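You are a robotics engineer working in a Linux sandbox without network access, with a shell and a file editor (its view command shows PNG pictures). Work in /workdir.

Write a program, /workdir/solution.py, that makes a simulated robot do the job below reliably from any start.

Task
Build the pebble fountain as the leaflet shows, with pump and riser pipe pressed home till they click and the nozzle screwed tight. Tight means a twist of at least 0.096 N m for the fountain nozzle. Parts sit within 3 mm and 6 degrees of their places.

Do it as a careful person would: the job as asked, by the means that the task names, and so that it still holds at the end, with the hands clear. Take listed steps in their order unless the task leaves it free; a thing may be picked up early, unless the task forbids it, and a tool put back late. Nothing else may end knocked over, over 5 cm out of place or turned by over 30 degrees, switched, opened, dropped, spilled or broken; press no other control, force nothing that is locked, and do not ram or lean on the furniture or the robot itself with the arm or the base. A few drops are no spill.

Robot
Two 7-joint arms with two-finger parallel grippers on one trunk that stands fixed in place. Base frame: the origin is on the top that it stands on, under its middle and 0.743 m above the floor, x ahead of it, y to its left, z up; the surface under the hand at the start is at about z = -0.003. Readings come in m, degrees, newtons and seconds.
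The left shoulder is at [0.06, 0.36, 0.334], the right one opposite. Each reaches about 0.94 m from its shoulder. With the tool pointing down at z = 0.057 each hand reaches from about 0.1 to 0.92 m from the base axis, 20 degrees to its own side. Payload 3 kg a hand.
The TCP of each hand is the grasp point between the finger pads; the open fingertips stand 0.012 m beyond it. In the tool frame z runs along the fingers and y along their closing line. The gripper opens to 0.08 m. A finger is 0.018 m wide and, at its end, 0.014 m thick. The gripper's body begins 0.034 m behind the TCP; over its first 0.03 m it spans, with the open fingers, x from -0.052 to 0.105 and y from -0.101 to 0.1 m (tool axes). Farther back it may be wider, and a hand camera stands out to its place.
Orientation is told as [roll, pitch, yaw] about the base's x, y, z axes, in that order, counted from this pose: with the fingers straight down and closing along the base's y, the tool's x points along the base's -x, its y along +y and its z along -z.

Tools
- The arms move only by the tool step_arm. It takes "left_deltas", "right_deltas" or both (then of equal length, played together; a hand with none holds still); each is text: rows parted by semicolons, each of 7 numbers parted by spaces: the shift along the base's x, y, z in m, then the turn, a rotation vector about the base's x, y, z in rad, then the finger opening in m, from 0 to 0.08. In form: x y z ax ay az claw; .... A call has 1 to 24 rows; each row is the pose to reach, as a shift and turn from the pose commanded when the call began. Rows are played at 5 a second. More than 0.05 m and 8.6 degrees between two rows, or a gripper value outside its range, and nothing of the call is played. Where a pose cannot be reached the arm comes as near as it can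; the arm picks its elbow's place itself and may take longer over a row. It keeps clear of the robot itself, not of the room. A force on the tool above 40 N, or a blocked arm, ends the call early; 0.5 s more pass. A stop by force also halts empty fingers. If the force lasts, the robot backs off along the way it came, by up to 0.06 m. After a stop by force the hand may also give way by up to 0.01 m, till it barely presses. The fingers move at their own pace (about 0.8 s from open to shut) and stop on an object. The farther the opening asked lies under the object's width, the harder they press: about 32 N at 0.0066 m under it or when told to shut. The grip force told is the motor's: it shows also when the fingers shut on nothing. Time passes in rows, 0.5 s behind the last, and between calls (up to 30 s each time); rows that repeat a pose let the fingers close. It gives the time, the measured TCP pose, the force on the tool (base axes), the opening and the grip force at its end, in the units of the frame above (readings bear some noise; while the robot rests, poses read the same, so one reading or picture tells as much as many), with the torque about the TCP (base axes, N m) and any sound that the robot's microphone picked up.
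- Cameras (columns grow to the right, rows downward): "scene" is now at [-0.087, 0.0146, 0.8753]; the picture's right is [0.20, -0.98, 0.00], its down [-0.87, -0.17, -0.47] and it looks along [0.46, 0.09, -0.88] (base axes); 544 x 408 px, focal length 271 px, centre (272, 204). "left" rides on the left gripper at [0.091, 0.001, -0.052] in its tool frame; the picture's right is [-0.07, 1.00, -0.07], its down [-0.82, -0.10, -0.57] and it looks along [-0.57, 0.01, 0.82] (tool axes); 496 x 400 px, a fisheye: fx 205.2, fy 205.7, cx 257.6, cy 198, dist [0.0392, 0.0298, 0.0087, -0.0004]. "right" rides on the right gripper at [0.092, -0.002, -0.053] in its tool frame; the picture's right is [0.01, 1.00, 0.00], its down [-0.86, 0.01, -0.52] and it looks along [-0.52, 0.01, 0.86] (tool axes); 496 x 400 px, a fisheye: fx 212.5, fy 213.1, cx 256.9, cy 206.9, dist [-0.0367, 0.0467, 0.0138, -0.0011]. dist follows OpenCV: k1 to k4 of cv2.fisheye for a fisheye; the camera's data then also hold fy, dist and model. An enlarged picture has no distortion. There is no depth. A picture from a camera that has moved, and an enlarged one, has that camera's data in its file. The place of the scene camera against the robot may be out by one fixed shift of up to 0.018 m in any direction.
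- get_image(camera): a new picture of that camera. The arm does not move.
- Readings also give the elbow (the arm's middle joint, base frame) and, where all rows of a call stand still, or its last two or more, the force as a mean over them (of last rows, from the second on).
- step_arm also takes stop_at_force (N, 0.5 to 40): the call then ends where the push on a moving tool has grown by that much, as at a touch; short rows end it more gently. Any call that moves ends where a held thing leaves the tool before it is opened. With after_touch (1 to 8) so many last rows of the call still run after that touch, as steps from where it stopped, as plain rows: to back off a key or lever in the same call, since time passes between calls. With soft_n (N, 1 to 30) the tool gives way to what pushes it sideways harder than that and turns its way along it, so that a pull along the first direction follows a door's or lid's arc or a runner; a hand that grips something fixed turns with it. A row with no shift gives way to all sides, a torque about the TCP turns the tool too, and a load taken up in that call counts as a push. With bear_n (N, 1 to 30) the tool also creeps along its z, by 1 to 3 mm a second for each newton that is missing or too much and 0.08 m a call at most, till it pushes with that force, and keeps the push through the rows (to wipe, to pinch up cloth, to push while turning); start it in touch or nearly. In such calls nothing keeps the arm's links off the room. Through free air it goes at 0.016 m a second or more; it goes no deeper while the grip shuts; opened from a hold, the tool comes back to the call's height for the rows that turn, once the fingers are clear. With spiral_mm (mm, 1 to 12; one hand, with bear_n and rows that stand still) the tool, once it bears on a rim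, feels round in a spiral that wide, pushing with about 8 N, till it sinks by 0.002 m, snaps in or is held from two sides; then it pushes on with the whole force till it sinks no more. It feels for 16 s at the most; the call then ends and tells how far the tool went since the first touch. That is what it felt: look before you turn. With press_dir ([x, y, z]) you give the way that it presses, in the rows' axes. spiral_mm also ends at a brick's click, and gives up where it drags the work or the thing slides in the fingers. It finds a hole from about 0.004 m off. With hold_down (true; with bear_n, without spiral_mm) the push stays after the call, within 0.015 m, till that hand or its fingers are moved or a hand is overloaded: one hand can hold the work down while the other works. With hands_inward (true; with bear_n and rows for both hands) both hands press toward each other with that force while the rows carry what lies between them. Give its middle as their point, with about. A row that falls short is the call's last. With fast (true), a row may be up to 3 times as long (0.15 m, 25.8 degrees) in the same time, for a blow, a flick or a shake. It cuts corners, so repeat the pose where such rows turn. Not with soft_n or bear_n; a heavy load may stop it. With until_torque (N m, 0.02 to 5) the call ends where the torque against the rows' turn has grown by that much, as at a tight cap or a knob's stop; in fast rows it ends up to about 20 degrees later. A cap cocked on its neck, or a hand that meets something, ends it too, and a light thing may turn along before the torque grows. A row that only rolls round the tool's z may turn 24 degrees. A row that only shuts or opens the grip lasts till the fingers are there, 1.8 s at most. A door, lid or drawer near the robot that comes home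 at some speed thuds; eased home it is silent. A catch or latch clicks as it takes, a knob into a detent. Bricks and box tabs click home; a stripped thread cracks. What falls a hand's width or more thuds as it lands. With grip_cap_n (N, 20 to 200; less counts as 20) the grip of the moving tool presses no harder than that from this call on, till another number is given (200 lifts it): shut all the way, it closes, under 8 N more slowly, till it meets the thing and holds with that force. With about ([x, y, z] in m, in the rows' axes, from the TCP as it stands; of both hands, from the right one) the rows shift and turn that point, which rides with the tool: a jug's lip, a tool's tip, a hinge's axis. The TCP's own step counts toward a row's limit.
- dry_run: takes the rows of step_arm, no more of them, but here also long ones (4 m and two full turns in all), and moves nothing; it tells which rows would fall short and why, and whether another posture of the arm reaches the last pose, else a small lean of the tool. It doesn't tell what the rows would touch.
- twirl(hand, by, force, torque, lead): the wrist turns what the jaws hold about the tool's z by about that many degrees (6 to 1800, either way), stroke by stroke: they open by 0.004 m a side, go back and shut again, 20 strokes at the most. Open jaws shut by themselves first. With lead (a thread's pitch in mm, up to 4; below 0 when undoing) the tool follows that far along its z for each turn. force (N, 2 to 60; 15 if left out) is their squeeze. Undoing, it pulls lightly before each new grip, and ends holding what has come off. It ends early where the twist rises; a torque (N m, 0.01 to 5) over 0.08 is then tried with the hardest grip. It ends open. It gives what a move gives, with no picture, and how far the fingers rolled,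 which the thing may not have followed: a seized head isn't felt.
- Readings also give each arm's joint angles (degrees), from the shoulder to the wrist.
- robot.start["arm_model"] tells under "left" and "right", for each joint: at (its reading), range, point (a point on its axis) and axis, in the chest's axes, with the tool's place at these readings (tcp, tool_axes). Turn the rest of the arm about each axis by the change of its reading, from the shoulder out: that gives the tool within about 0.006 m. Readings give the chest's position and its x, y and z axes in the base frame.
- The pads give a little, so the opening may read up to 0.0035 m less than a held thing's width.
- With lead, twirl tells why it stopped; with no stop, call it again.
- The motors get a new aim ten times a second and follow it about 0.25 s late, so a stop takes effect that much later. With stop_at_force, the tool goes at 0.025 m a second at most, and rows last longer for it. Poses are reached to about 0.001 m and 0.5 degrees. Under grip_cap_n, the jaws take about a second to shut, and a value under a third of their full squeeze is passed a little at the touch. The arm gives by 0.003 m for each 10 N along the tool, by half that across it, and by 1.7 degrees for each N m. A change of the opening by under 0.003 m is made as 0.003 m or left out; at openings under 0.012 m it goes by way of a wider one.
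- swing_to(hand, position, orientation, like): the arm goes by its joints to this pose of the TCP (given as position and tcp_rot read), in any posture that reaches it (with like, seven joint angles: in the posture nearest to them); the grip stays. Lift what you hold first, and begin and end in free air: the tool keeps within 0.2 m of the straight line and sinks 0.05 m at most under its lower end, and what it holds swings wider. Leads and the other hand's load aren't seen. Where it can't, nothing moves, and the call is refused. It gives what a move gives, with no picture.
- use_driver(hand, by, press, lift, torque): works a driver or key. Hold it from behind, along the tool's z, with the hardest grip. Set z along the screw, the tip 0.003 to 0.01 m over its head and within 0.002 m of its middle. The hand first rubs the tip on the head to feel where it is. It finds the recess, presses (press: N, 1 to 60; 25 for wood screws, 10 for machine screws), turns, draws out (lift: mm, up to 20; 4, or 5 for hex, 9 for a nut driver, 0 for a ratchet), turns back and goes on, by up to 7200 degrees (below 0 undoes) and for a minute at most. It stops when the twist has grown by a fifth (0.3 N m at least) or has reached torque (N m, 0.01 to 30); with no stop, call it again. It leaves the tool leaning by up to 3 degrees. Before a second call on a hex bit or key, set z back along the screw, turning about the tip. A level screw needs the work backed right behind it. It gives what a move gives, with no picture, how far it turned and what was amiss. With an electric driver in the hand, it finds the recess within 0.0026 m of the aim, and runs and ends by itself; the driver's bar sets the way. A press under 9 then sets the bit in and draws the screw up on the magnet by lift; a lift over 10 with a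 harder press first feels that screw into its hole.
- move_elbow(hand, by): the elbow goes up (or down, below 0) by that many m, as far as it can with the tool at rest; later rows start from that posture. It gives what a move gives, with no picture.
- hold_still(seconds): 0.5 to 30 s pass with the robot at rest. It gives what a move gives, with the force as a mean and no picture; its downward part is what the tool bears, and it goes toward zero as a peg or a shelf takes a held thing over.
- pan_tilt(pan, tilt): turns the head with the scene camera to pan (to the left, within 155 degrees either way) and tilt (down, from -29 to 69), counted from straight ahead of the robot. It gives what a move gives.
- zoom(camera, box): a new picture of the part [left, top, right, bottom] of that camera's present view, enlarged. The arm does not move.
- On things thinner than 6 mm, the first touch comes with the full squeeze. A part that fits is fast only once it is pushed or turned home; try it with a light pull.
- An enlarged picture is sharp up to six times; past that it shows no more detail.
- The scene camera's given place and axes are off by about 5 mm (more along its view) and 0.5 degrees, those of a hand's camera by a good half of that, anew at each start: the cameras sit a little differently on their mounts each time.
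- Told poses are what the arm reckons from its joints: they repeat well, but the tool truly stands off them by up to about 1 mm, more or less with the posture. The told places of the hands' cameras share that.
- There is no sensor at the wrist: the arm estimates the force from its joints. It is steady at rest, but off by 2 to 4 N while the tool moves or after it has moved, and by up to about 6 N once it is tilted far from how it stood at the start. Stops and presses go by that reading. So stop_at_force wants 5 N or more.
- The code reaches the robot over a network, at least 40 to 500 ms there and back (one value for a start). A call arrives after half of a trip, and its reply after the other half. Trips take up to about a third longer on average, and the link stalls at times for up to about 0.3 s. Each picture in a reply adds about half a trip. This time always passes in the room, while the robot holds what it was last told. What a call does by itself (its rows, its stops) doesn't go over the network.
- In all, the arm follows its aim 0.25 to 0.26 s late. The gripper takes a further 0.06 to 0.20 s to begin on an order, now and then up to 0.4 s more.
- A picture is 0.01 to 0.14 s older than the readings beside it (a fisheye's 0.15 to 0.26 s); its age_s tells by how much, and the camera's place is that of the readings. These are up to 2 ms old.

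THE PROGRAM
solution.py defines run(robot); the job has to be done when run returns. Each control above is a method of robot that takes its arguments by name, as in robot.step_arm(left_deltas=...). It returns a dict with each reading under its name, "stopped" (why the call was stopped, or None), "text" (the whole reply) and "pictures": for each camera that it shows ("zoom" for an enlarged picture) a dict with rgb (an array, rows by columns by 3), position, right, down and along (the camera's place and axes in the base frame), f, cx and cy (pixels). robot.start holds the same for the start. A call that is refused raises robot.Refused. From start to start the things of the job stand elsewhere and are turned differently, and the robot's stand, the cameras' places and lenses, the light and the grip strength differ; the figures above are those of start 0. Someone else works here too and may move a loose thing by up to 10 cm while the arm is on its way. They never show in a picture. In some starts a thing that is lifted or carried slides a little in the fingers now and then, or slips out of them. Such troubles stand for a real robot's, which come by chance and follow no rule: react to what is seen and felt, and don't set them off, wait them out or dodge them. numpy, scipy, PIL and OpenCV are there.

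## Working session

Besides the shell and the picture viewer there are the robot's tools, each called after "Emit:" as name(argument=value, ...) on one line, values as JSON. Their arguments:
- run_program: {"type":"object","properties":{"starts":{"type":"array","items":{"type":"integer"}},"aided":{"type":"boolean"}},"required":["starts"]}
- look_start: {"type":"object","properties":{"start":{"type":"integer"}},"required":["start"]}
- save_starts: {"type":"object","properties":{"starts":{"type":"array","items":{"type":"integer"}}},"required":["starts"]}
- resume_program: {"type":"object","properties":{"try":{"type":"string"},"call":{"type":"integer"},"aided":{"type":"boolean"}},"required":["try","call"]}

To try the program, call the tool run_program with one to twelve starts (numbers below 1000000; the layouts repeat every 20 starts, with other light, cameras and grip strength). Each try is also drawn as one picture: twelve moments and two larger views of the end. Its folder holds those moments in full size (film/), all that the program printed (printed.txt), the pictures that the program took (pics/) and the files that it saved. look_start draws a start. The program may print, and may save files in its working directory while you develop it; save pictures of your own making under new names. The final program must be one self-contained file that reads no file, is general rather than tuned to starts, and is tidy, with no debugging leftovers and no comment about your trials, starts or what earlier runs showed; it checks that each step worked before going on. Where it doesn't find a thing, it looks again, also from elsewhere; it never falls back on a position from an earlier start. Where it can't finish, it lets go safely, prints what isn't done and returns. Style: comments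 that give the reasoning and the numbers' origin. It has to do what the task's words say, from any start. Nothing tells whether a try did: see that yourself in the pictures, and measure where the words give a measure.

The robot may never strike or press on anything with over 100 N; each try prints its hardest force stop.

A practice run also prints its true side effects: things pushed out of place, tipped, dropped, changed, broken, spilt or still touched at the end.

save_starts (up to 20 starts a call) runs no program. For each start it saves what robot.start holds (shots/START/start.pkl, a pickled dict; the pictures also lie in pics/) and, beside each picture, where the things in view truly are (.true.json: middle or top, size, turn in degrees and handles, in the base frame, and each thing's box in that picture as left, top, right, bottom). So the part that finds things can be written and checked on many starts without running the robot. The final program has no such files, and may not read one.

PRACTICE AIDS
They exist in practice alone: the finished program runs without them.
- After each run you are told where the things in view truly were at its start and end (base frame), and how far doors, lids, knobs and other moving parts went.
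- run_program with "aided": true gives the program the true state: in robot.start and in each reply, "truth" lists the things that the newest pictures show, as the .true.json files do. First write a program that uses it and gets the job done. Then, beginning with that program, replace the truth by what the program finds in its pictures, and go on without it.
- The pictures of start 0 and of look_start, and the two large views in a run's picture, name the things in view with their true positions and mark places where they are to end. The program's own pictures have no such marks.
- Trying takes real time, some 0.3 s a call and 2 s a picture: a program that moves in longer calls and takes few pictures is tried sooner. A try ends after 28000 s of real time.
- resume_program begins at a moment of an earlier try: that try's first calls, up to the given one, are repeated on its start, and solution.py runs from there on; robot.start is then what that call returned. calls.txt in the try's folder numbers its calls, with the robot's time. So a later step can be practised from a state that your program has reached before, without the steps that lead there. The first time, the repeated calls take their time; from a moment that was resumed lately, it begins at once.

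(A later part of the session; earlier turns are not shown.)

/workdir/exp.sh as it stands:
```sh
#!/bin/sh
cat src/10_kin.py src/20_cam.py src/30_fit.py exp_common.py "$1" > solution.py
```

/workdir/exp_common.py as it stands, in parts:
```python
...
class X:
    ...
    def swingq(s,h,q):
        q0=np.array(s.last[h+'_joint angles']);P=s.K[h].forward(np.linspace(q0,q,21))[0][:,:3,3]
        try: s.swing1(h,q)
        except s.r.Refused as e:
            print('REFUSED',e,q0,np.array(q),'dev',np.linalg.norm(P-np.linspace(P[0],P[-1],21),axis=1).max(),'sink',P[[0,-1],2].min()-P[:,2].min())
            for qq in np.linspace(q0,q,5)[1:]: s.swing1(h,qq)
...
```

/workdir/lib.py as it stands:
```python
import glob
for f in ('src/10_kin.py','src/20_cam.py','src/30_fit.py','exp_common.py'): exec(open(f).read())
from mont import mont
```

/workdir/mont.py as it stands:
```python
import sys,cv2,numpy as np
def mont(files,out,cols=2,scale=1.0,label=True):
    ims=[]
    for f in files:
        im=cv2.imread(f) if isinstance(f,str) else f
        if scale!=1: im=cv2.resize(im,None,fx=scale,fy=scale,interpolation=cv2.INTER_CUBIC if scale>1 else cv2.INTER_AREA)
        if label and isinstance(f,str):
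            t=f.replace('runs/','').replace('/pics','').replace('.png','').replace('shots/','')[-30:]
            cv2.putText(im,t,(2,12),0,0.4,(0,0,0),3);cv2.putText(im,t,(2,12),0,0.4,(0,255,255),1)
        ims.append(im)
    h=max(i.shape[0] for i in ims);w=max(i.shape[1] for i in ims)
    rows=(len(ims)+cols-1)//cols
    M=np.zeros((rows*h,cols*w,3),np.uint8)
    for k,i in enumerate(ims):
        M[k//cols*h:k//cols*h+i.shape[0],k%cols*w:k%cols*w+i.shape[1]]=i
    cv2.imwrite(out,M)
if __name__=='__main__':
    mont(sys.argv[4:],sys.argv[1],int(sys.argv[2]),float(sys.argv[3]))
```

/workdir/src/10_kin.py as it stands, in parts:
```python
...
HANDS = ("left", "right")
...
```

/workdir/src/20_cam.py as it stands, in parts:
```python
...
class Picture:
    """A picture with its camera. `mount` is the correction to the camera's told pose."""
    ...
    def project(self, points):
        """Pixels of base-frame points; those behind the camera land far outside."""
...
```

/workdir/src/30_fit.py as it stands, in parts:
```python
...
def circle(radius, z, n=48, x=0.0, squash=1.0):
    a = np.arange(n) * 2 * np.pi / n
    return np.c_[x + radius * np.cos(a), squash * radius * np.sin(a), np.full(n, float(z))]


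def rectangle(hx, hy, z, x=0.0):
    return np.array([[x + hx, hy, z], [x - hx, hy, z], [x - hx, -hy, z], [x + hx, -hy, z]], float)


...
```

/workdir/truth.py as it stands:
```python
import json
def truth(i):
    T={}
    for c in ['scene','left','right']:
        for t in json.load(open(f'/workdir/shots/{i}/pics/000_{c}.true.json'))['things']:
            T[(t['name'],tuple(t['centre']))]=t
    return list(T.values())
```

View /workdir/start0/pics/000_scene.png

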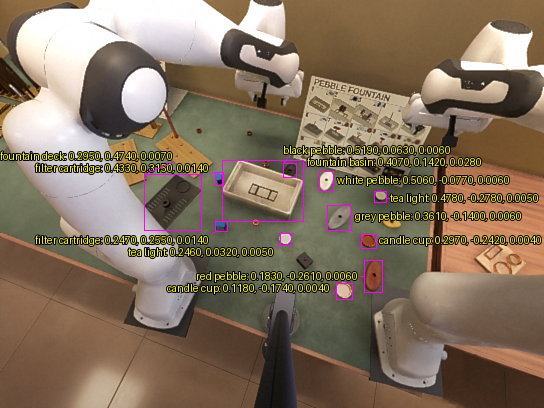

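View /workdir/tmp/m20.png

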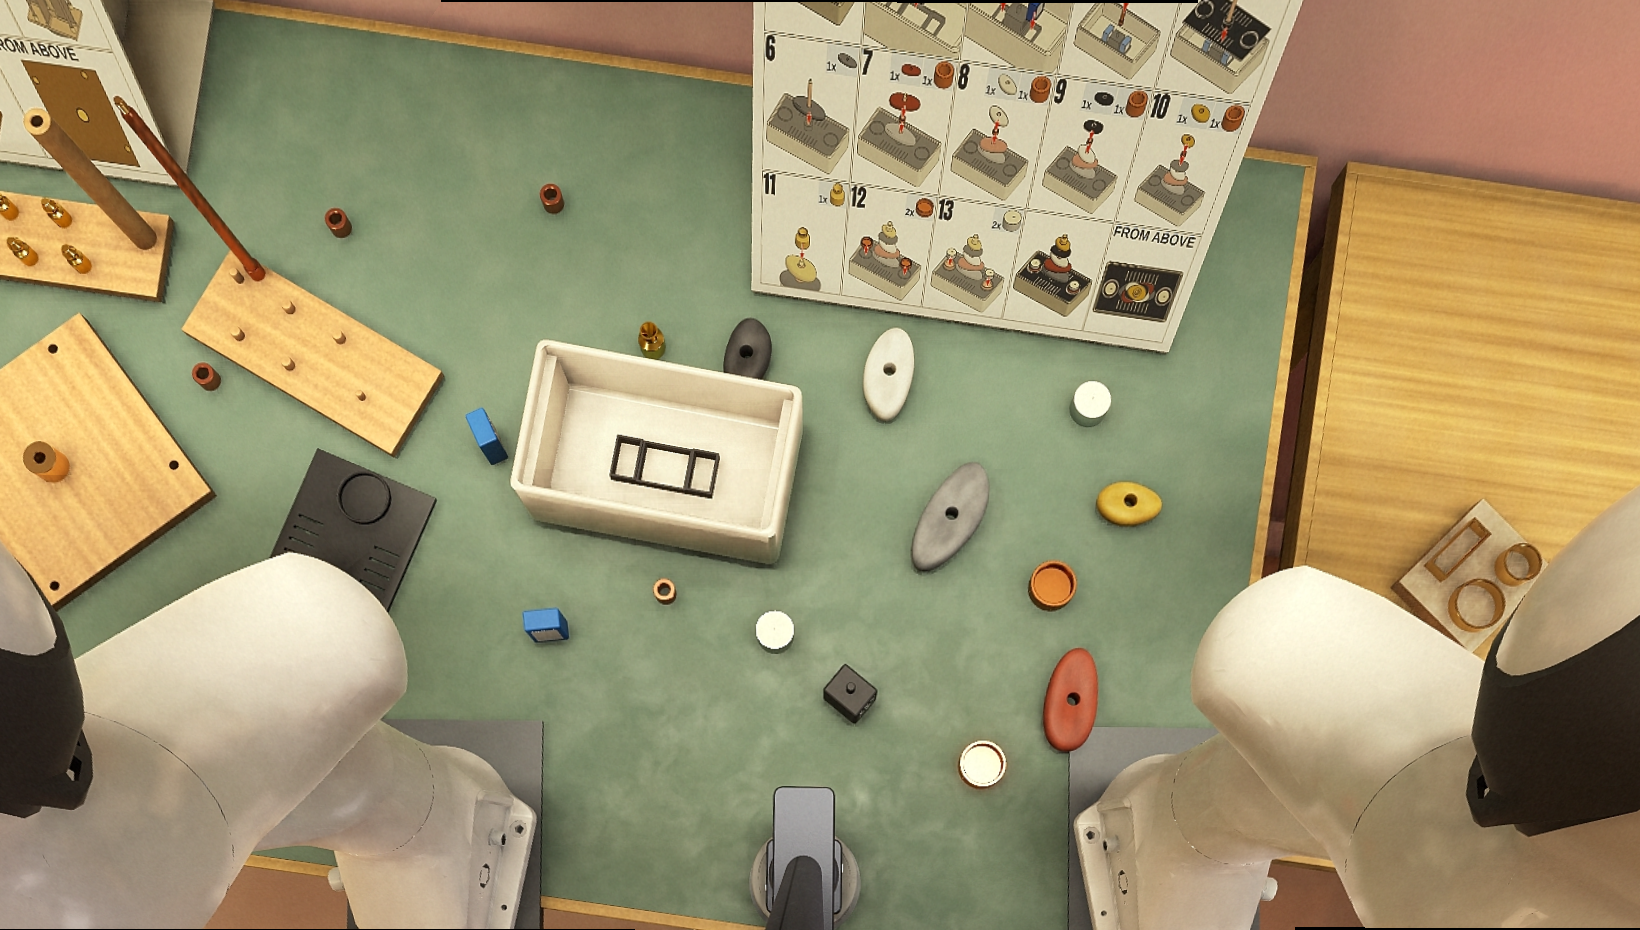

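View /workdir/tmp/leaf.png

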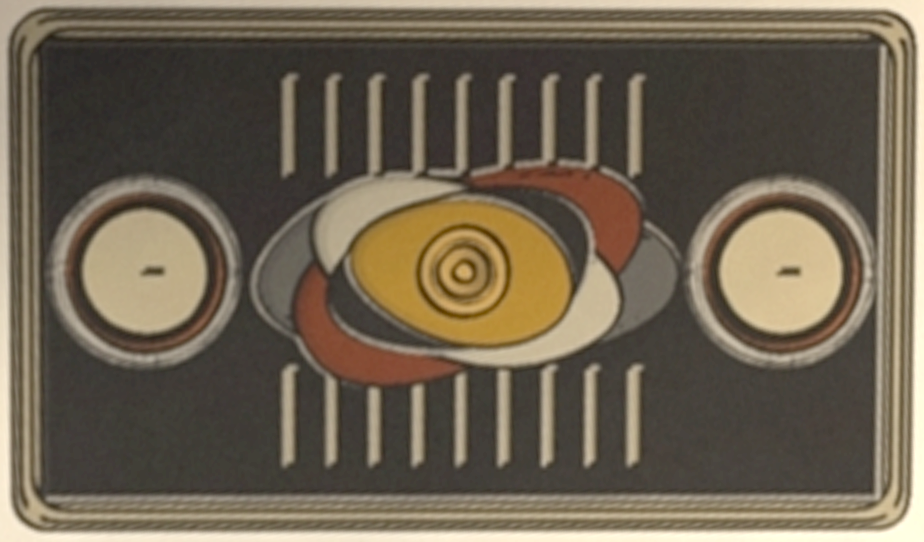

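```bash
cd /workdir && cat t5.py; cat e3.py; cat base0.py | head -60; python3 -c "
from truth import truth
for t in truth(0): print(t)
"
```

```text
exec(open('lib.py').read())
ims=[]
def chroma(p):
    L=np.log(p.smooth(1.0)+DARK_LEVEL);return np.dstack([L[...,1]-L[...,0],L[...,1]-L[...,2]])
for s in range(20,32):
    S=pickle.load(open(f'runs/007_start{s}/survey.pkl','rb'))
    out=[]
    for d in (S['scene'],S['hand'][2],S['hand'][5]):
        p=Picture(d);C=chroma(p)
        G=np.stack(np.meshgrid(np.arange(.2,.55,.01),np.arange(-.25,.3,.01),[0.]),-1)[:,:,0];u=p.project(G)
        c=p.sample(u,C)[p.holds(u,20)];ref=c[np.argmax(cKDTree(c).query_ball_point(c,.04,return_length=True))];out.append(ref)
        D=np.linalg.norm((C-ref)/[.075,.11],axis=2)
        im=p.rgb[:,:,::-1].copy();im[D<1.3]=(0,120,255);im[D<1]=(255,0,255)
        if s in(23,25,27,28,30,31) and d is not S['hand'][5 if s%2 else 2]:ims.append(im)
    print(s,*out)
mont(ims,'tmp/b.png',4,.85)
def run(robot):
    x=X(robot);K=x.K
    rows={}
    for h in HANDS:
        p=robot.start[h+'_position']
        rows[h+'_deltas']=';'.join('%.4f 0 %.4f 0 0 0 0.08'%(min(0,.5-p[0])*j/6,(.42-p[2])*j/6) for j in range(1,7))
    x.last=robot.step_arm(**rows)
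    PARK=[-35,-35,0,130,0,85,0]
    for h in HANDS: x.swingq(h,PARK);print(x.last[h+'_position'],x.last[h+'_tcp_rot'],K[h].low,K[h].high)
    D=[]
    for h,s in zip(HANDS,(1,-1)):
        for p,yaw,lean in (([.33,.6*s,.42],70*s,32),([.58,.22*s,.42],-70*s,32),([.35,.3*s,.42],-125*s,-15),([.3,.6*s,.3],-125*s,0)):
            q=K[h].postures(pose(p,tool_axes(yaw,lean)))
            if not len(q): print('none');continue
            q=q[np.argmin(abs(q[:,2])+abs(q[:,4]))];print(q)
            x.swingq(h,q); D.append((robot.get_image(camera=h)['pictures'][h],{g:x.last[g+'_joint angles'] for g in HANDS}))
        x.swingq(h,PARK)
    pickle.dump(D,open('survey.pkl','wb'))
import numpy as np, cv2, time, pickle
from scipy.spatial.transform import Rotation as Rot
R0=np.diag([-1.,1,-1])
def RR(yaw,pitch=0,roll=0): return Rot.from_euler('xyz',[roll,pitch,yaw],degrees=True).as_matrix()@R0
class B:
    def __init__(s,robot):
        s.r=robot; s.last=robot.start; s.claw={h:robot.start[h+'_gripper_width'] for h in('left','right')}
    def pose(s,h):
        e=s.last[h+'_tcp_rot']
        return np.array(s.last[h+'_position']),RR(e[2],e[1],e[0])
    def show(s,h,tag=''):
        L=s.last
        print(tag,h,L['clock'],L[h+'_position'],L[h+'_tcp_rot'],'F',L[h+'_contact_force'],'T',L[h+'_wrist_torque'],'w',L[h+'_gripper_width'],L[h+'_gripper_force'],'q',L[h+'_joint angles'],L['stopped'],{k:v for k,v in L.items() if k not in s.r.start})
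    def move(s,h,p=None,R=None,claw=None,step=.045,hold=0,**kw):
        p0,Ra=s.pose(h)
        if p is None: p=p0
        if R is None: R=Ra
        if claw is not None: s.claw[h]=claw
        d=np.array(p)-p0; w=Rot.from_matrix(R@Ra.T).as_rotvec()
        n=int(max(1,np.ceil(np.linalg.norm(d)/step),np.ceil(np.degrees(np.linalg.norm(w))/8)))
        k=0
        while k<n:
            m=min(24-hold,n-k)
            rows=[np.r_[d*j/n,w*j/n,s.claw[h]] for j in range(1,m+1)]
            rows+=[rows[-1]]*hold
            s.last=s.r.step_arm(**{h+'_deltas':';'.join(' '.join('%.5f'%v for v in r) for r in rows)},**kw)
            k+=m
            if s.last['stopped']: break
        return s.last
def proj(c,P):
    d=np.atleast_2d(P)-np.array(c['position']); x,y,z=d@c['right'],d@c['down'],d@c['along']
    if 'dist' in c:
        r=np.hypot(x,y)+1e-12; t=np.arctan2(r,z); k=c['dist']; td=t*(1+k[0]*t**2+k[1]*t**4+k[2]*t**6+k[3]*t**8)
        return np.c_[c['cx']+c['f']*td*x/r,c['cy']+c['fy']*td*y/r]
    return np.c_[c['cx']+c['f']*x/z,c['cy']+c['f']*y/z]
def back(c,u,v,z):
    d=np.array(c['right'])*(u-c['cx'])/c['f']+np.array(c['down'])*(v-c['cy'])/c['f']+np.array(c['along'])
    return np.array(c['position'])+d*(z-c['position'][2])/d[2]
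def zoomat(robot,h,P,size):
    c=robot.get_image(camera=h)['pictures'][h]
    u,v=proj(c,P)[0]
    H,W=c['rgb'].shape[:2]; u=np.clip(u,size/2,W-size/2); v=np.clip(v,size/2,H-size/2)
    return robot.zoom(camera=h,box=[int(u-size/2),int(v-size/2),int(u+size/2),int(v+size/2)])['pictures']['zoom']
{'name': 'fountain basin', 'centre': [0.407, 0.142, 0.028], 'size': [0.251, 0.145, 0.062], 'yaw': -100.0, 'tilt': 0, 'foot_top_z': [-0.003, 0.059], 'box': [401, 32, 510, 170]}
{'name': 'filter cartridge', 'centre': [0.433, 0.315, 0.014], 'size': [0.019, 0.035, 0.033], 'yaw': -65.0, 'tilt': 0, 'foot_top_z': [-0.003, 0.03]}
{'name': 'filter cartridge', 'centre': [0.247, 0.255, 0.014], 'size': [0.019, 0.035, 0.033], 'yaw': 7.0, 'tilt': 0, 'foot_top_z': [-0.003, 0.03]}
{'name': 'fountain deck', 'centre': [0.295, 0.474, 0.007], 'size': [0.234, 0.128, 0.019], 'yaw': -22.0, 'tilt': 0, 'foot_top_z': [-0.003, 0.017]}
{'name': 'candle cup', 'centre': [0.118, -0.174, 0.004], 'size': [0.045, 0.045, 0.013], 'yaw': -132.0, 'tilt': 0, 'foot_top_z': [-0.003, 0.01]}
{'name': 'tea light', 'centre': [0.478, -0.278, 0.005], 'size': [0.037, 0.037, 0.015], 'yaw': -15.0, 'tilt': 0, 'foot_top_z': [-0.003, 0.013], 'box': [271, 109, 296, 133]}
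{'name': 'candle cup', 'centre': [0.297, -0.242, 0.004], 'size': [0.045, 0.045, 0.013], 'yaw': 72.0, 'tilt': 0, 'foot_top_z': [-0.003, 0.01], 'box': [293, -4, 330, 31]}
{'name': 'tea light', 'centre': [0.246, 0.032, 0.005], 'size': [0.037, 0.037, 0.015], 'yaw': 12.0, 'tilt': 0, 'foot_top_z': [-0.003, 0.013], 'box': [433, 1, 473, 43]}
{'name': 'grey pebble', 'centre': [0.361, -0.14, 0.006], 'size': [0.116, 0.051, 0.017], 'yaw': 149.0, 'tilt': 0, 'foot_top_z': [-0.003, 0.015], 'box': [335, 24, 407, 102]}
{'name': 'spacer ring', 'centre': [0.495, 0.598, 0.003], 'size': [0.021, 0.021, 0.012], 'yaw': -51.0, 'tilt': 0, 'foot_top_z': [-0.003, 0.009]}
{'name': 'red pebble', 'centre': [0.183, -0.261, 0.006], 'size': [0.1, 0.049, 0.017], 'yaw': -8.0, 'tilt': 0, 'foot_top_z': [-0.003, 0.015], 'box': [282, -48, 319, -23]}
{'name': 'spacer ring', 'centre': [0.652, 0.47, 0.003], 'size': [0.021, 0.021, 0.012], 'yaw': 73.0, 'tilt': 0, 'foot_top_z': [-0.003, 0.009], 'box': [494, 208, 501, 216]}
{'name': 'white pebble', 'centre': [0.506, -0.077, 0.006], 'size': [0.087, 0.046, 0.016], 'yaw': 171.0, 'tilt': 0, 'foot_top_z': [-0.003, 0.014], 'box': [369, 120, 403, 170]}
{'name': 'spacer ring', 'centre': [0.679, 0.259, 0.003], 'size': [0.021, 0.021, 0.012], 'yaw': 88.0, 'tilt': 0, 'foot_top_z': [-0.003, 0.009], 'box': [454, 216, 462, 225]}
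{'name': 'black pebble', 'centre': [0.519, 0.063, 0.006], 'size': [0.073, 0.042, 0.016], 'yaw': -14.0, 'tilt': 0, 'foot_top_z': [-0.003, 0.014], 'box': [420, 141, 448, 179]}
{'name': 'spacer ring', 'centre': [0.287, 0.141, 0.003], 'size': [0.021, 0.021, 0.012], 'yaw': -160.0, 'tilt': 0, 'foot_top_z': [-0.003, 0.009], 'box': [475, 49, 491, 70]}
```

```bash
cd /workdir && python3 mont.py tmp/a.png 2 0.55 tmp/m21.png tmp/m22.png tmp/m23.png tmp/m24.png tmp/m25.png tmp/m26.png && python3 mont.py tmp/b.png 2 0.55 tmp/m27.png tmp/m28.png tmp/m29.png tmp/m30.png tmp/m31.png
```

```text
(no output)
```

View /workdir/tmp/a.png

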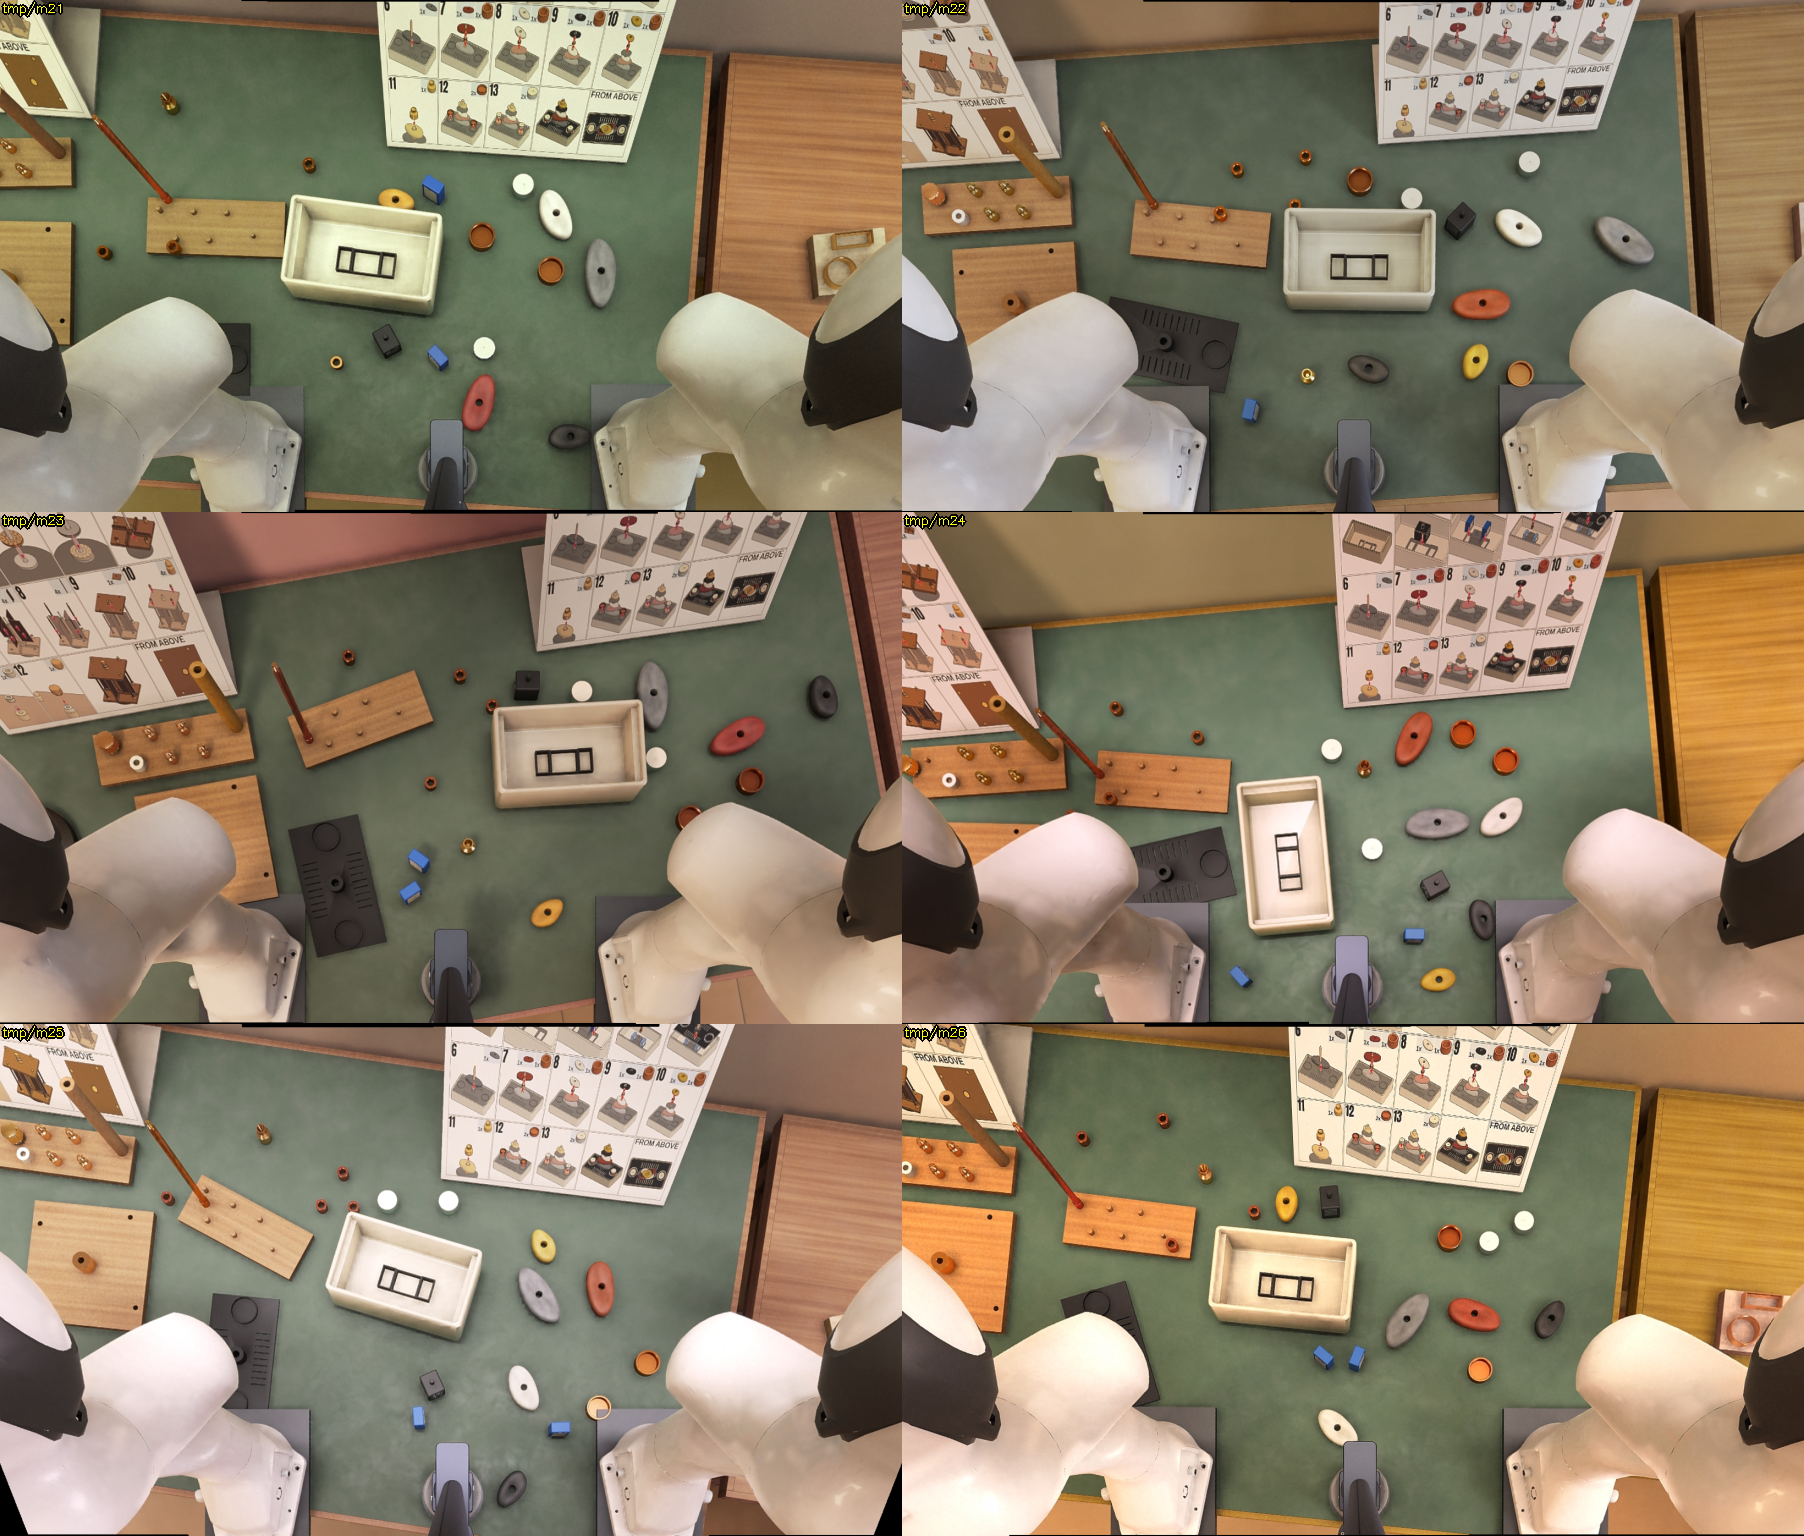

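View /workdir/tmp/b.png

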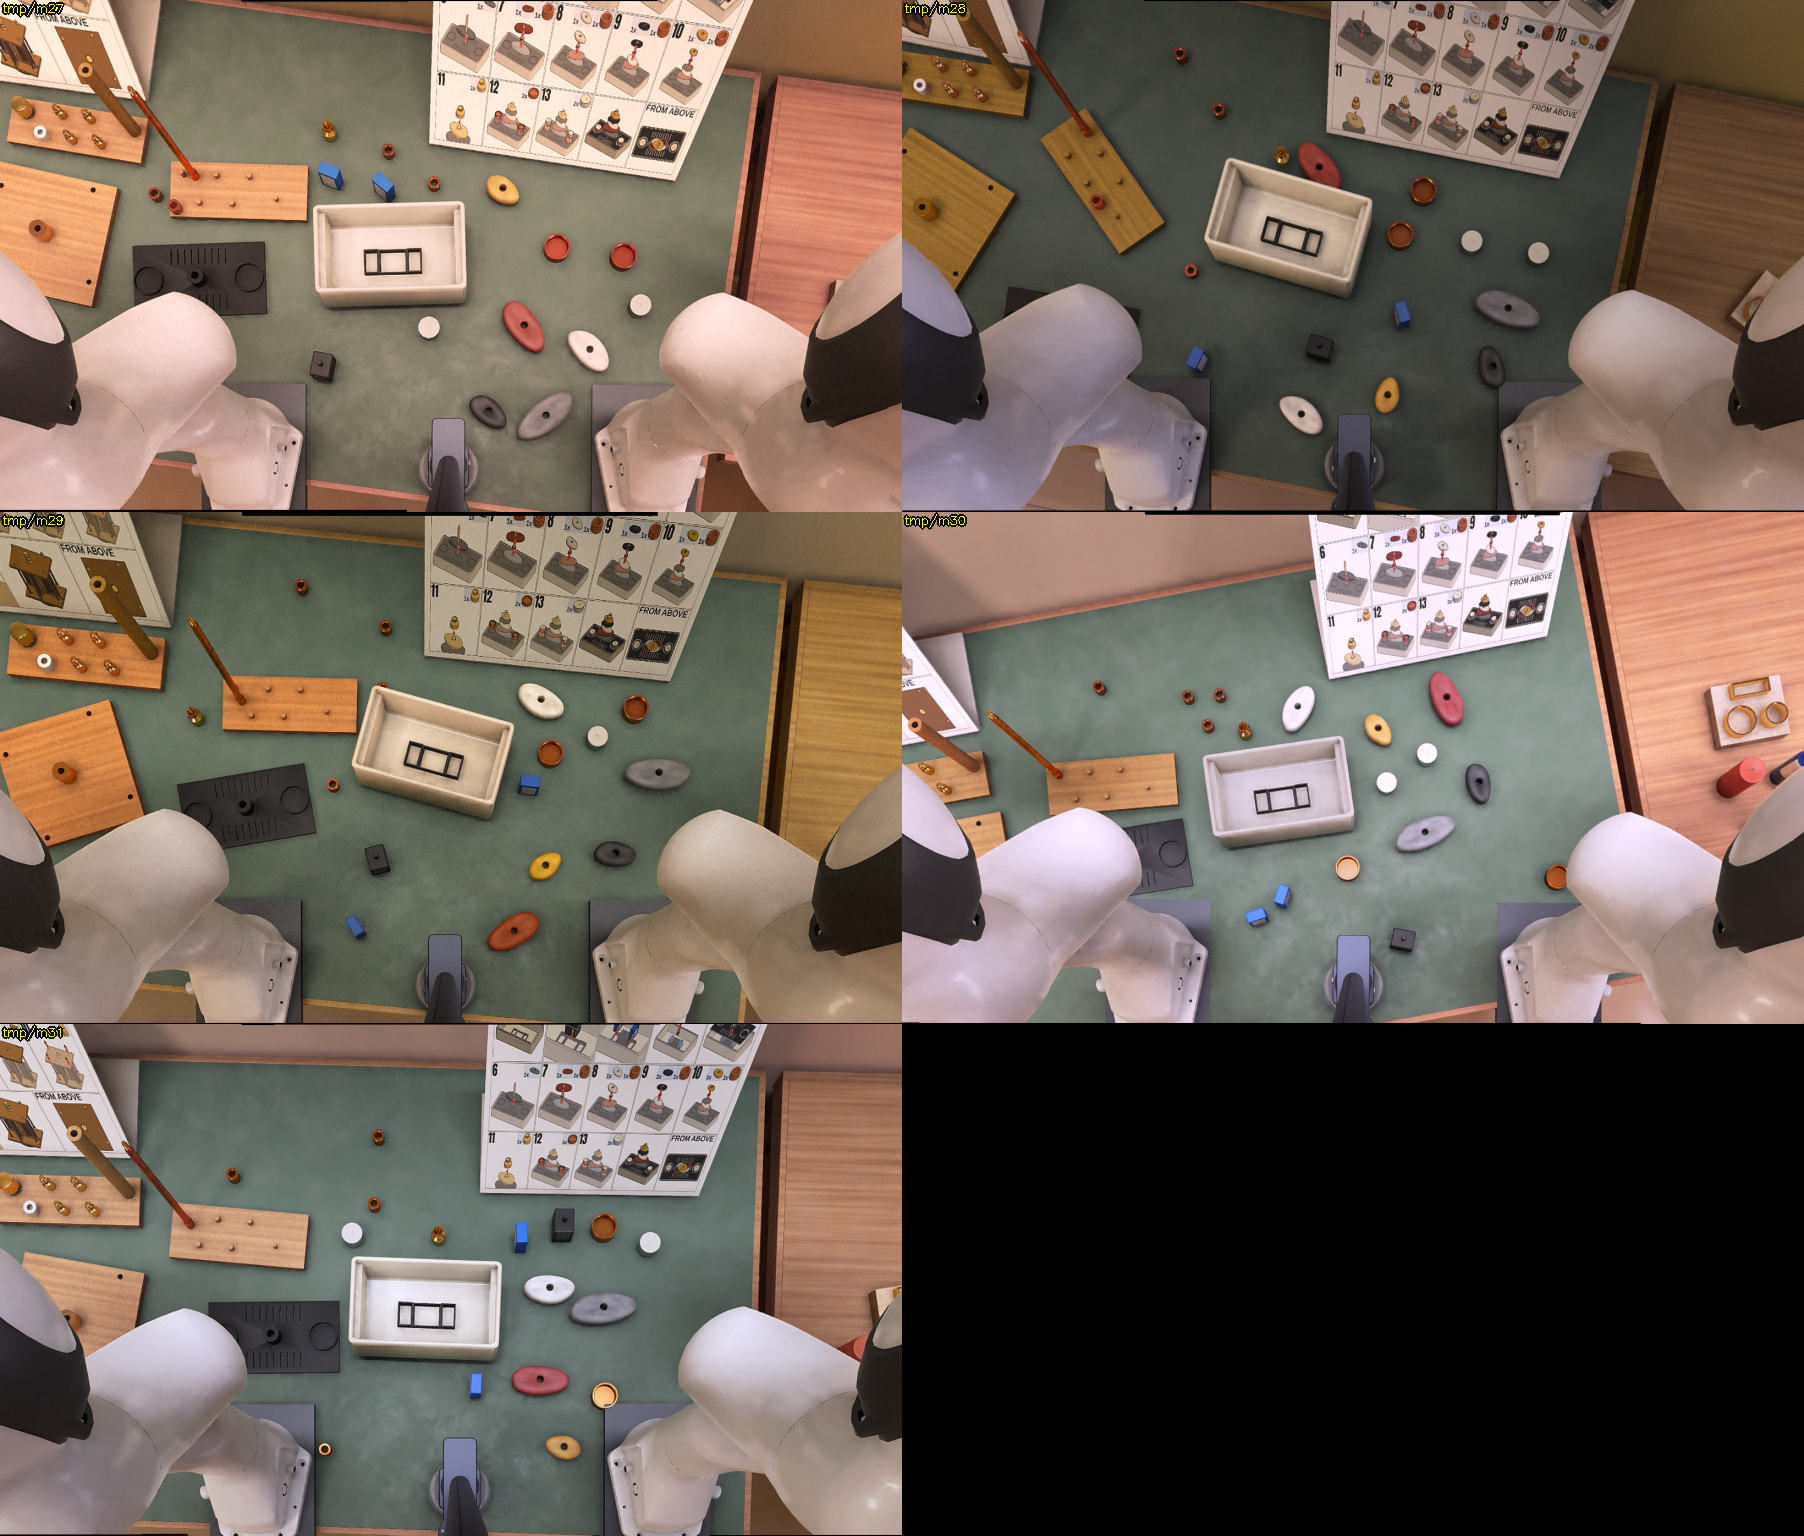

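```bash
cd /workdir
cat > e4.py <<'E'
def run(robot):
    x=X(robot);K=x.K
    rows={}
    for h in HANDS:
        p=robot.start[h+'_position']
        rows[h+'_deltas']=';'.join('%.4f 0 %.4f 0 0 0 0.08'%(min(0,.5-p[0])*j/6,(.42-p[2])*j/6) for j in range(1,7))
    x.last=robot.step_arm(**rows)
    PARK=[-35,-35,0,130,0,85,0]
    for h in HANDS: x.swingq(h,PARK)
    x.last=robot.pan_tilt(pan=0,tilt=66)
    D=[];TR={}
    def keep(cam,r,key):
        D.append((cam,key,r['pictures'][key],{k:v for k,v in x.last.items() if k not in('pictures','text','truth')}))
        t=r.get('truth')
        for t in (t['things'] if isinstance(t,dict) else t or []): TR[(t['name'],tuple(t.get('centre',t.get('top',[]))))]=t
        return Picture(r['pictures'][key])
    def zoom(cam,c,P):
        u=c.project(P);box=np.r_[np.maximum(u.min(0),0),np.minimum(u.max(0),c.size)].astype(int).tolist()
        keep(cam,robot.zoom(camera=cam,box=box),'zoom')
    c=keep('scene',robot.get_image(camera='scene'),'scene')
    for X_ in (.17,.62):
        for Y in (-.6,-.2,.2,.6): zoom('scene',c,rectangle(.24,.22,0)+[X_,Y,0])
    for h in HANDS:
        for q in ([-45,-16,-3,121,11,104,22],[12,10,13,93,-24,101,-44]):
            x.swingq(h,q);x.last=robot.hold_still(seconds=.5)
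            c=keep(h,robot.get_image(camera=h),h);zoom(h,c,circle(.25,0)+c.eye*[1,1,0])
        x.swingq(h,PARK)
    pickle.dump(dict(pics=D,truth=list(TR.values()),start={k:v for k,v in robot.start.items() if k!='pictures'}),open('survey.pkl','wb'))
E
sh exp.sh e4.py; python3 -c "
import pickle
S=pickle.load(open('runs/007_start20/survey.pkl','rb'))
for t in S['tiles']: print(t['rgb'].shape,t['f'])
D=pickle.load(open('runs/009_start20/dims.pkl','rb'))
for k,v in D.items(): print(k,len(v),[p[0]['rgb'].shape for p in v][:2])
"; cat dims.py | head -50; df -h . | tail -1
```

```text
(408, 544, 3) 786.4
(408, 544, 3) 780.3
(408, 544, 3) 780.3
(408, 544, 3) 780.3
(408, 544, 3) 1065.3
(408, 544, 3) 1135.0
(408, 544, 3) 1135.0
(408, 544, 3) 1065.3
basin 26 [(496, 496, 3), (496, 496, 3)]
pump 5 [(496, 496, 3), (496, 496, 3)]
light 5 [(496, 496, 3), (496, 496, 3)]
cup 4 [(496, 496, 3), (496, 496, 3)]
grey 2 [(496, 496, 3), (496, 496, 3)]
white 2 [(496, 496, 3), (496, 496, 3)]
black 2 [(496, 496, 3), (496, 496, 3)]
yellow 1 [(496, 496, 3)]
nozzle 5 [(496, 496, 3), (496, 496, 3)]
filter 4 [(496, 496, 3), (496, 496, 3)]
ring 3 [(496, 496, 3), (496, 496, 3)]
pipe 15 [(496, 496, 3), (496, 496, 3)]
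deck 10 [(496, 496, 3), (496, 496, 3)]
exec(open('src/10_kin.py').read());exec(open('src/20_cam.py').read());exec(open('src/30_fit.py').read())
import pickle,sys
from mont import mont
np.set_printoptions(suppress=True,precision=2,linewidth=200)
D=pickle.load(open('runs/009_start20/dims.pkl','rb'))
def M(m): return pose(np.array(m[:3])/1000,from_rotvec(np.radians(m[3:])))
def measure(items,mount,freemount=False,reaches=(3,2,1.5,1,.6,.4,.3,.3)):
    # items: dict(name, idx, build, p=[x,y,z,yaw,dims...], sig)
    sizes=[len(i['p']) for i in items]
    x=np.concatenate([mount]+[i['p'] for i in items]).astype(float);x0=x.copy()
    sig=np.concatenate([[3,3,3,.4,.4,.4] if freemount else [1e-4]*6]+[i.get('sig',[5,5,5,10]+[2]*(len(i['p'])-4)) for i in items])
    pics=[[Picture(D[i['name']][j][0]) for j in i['idx']] for i in items]
    F=[[p.smooth(1.0) for p in ps] for ps in pics]
    def geo(x):
        out=[];o=6
        for it,ps,n in zip(items,pics,sizes):
            p=x[o:o+n];o+=n;sh=it['build'](*p[4:]);T=upright(p[:3]/1000,p[3])
            for pic in ps:
                pic.T=pic.told@M(x[:6]);out.append((pic,T)+edge_pixels(pic,*model_edges(sh,T,1,pic)))
        return out
    FF=sum(F,[])
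    for reach in reaches:
        obs=[]
        for (pic,T,px,nm),f in zip(geo(x),FF):
            k=pixels_per_mm(pic,T[:3,3]);ok=pic.holds(px,5);px,nm=px[ok],nm[ok]
            off,c=seek_edges(pic,f,px,nm,max(1.5,reach*k));obs.append((px+off[:,None]*nm,nm,c/(c+.05),k))
        def res(x):
            r=[]
            for (pic,T,px,nm),(o,on,w,k) in zip(geo(x),obs):
                j=cKDTree(np.c_[px,nm*20]).query(np.c_[o,on*20])[1];r.append(np.sum((o-px[j])*nm[j],1)*w/max(k*reach*.3,.4))
            return np.concatenate(r+[(x-x0)/sig])
        for it in range(3):
            r=res(x);fr=np.where(sig>1e-3)[0];J=np.array([np.clip((res(x+.002*np.eye(len(x))[i])-r)/.002,-300,300) for i in fr]).T
            w=1/(1+r*r);w[-len(x):]=1;w[:-len(x)][abs(J[:-len(x)]).max(1)>=100]=0
            x[fr]-=np.linalg.solve(J.T@(J*w[:,None]),J.T@(w*r))
    o=6
    for it,n in zip(items,sizes): it['p']=x[o:o+n];o+=n;print(it['name'],it['p'])
    ims=[]
    for pic,T,px,nm in geo(x):
        im=(255*(pic.rgb[:,:,::-1]/255.)**.6).astype(np.uint8)
        for u in px:
            if pic.holds(u): cv2.circle(im,tuple((u*16).round().astype(int)),20,(255,0,255),-1,cv2.LINE_AA,4)
        ims.append(im[::-1,::-1].copy())
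    return x[:6],ims
def rect(name,j,mount,c,z,half,res):
    p=Picture(D[name][j][0],M(mount));a=np.arange(-half,half+res/2,res);X,Y=np.meshgrid(a,a)
    im=p.sample(p.project(apply(upright(np.r_[c[:2],0]/1000,c[2]),np.stack([X,-Y,0*X+z],-1)/1000)))
    return (255*(im[:,:,::-1]/255.)**.6).astype(np.uint8)
/dev/vda        252G  2.1G   80G   3% /
```

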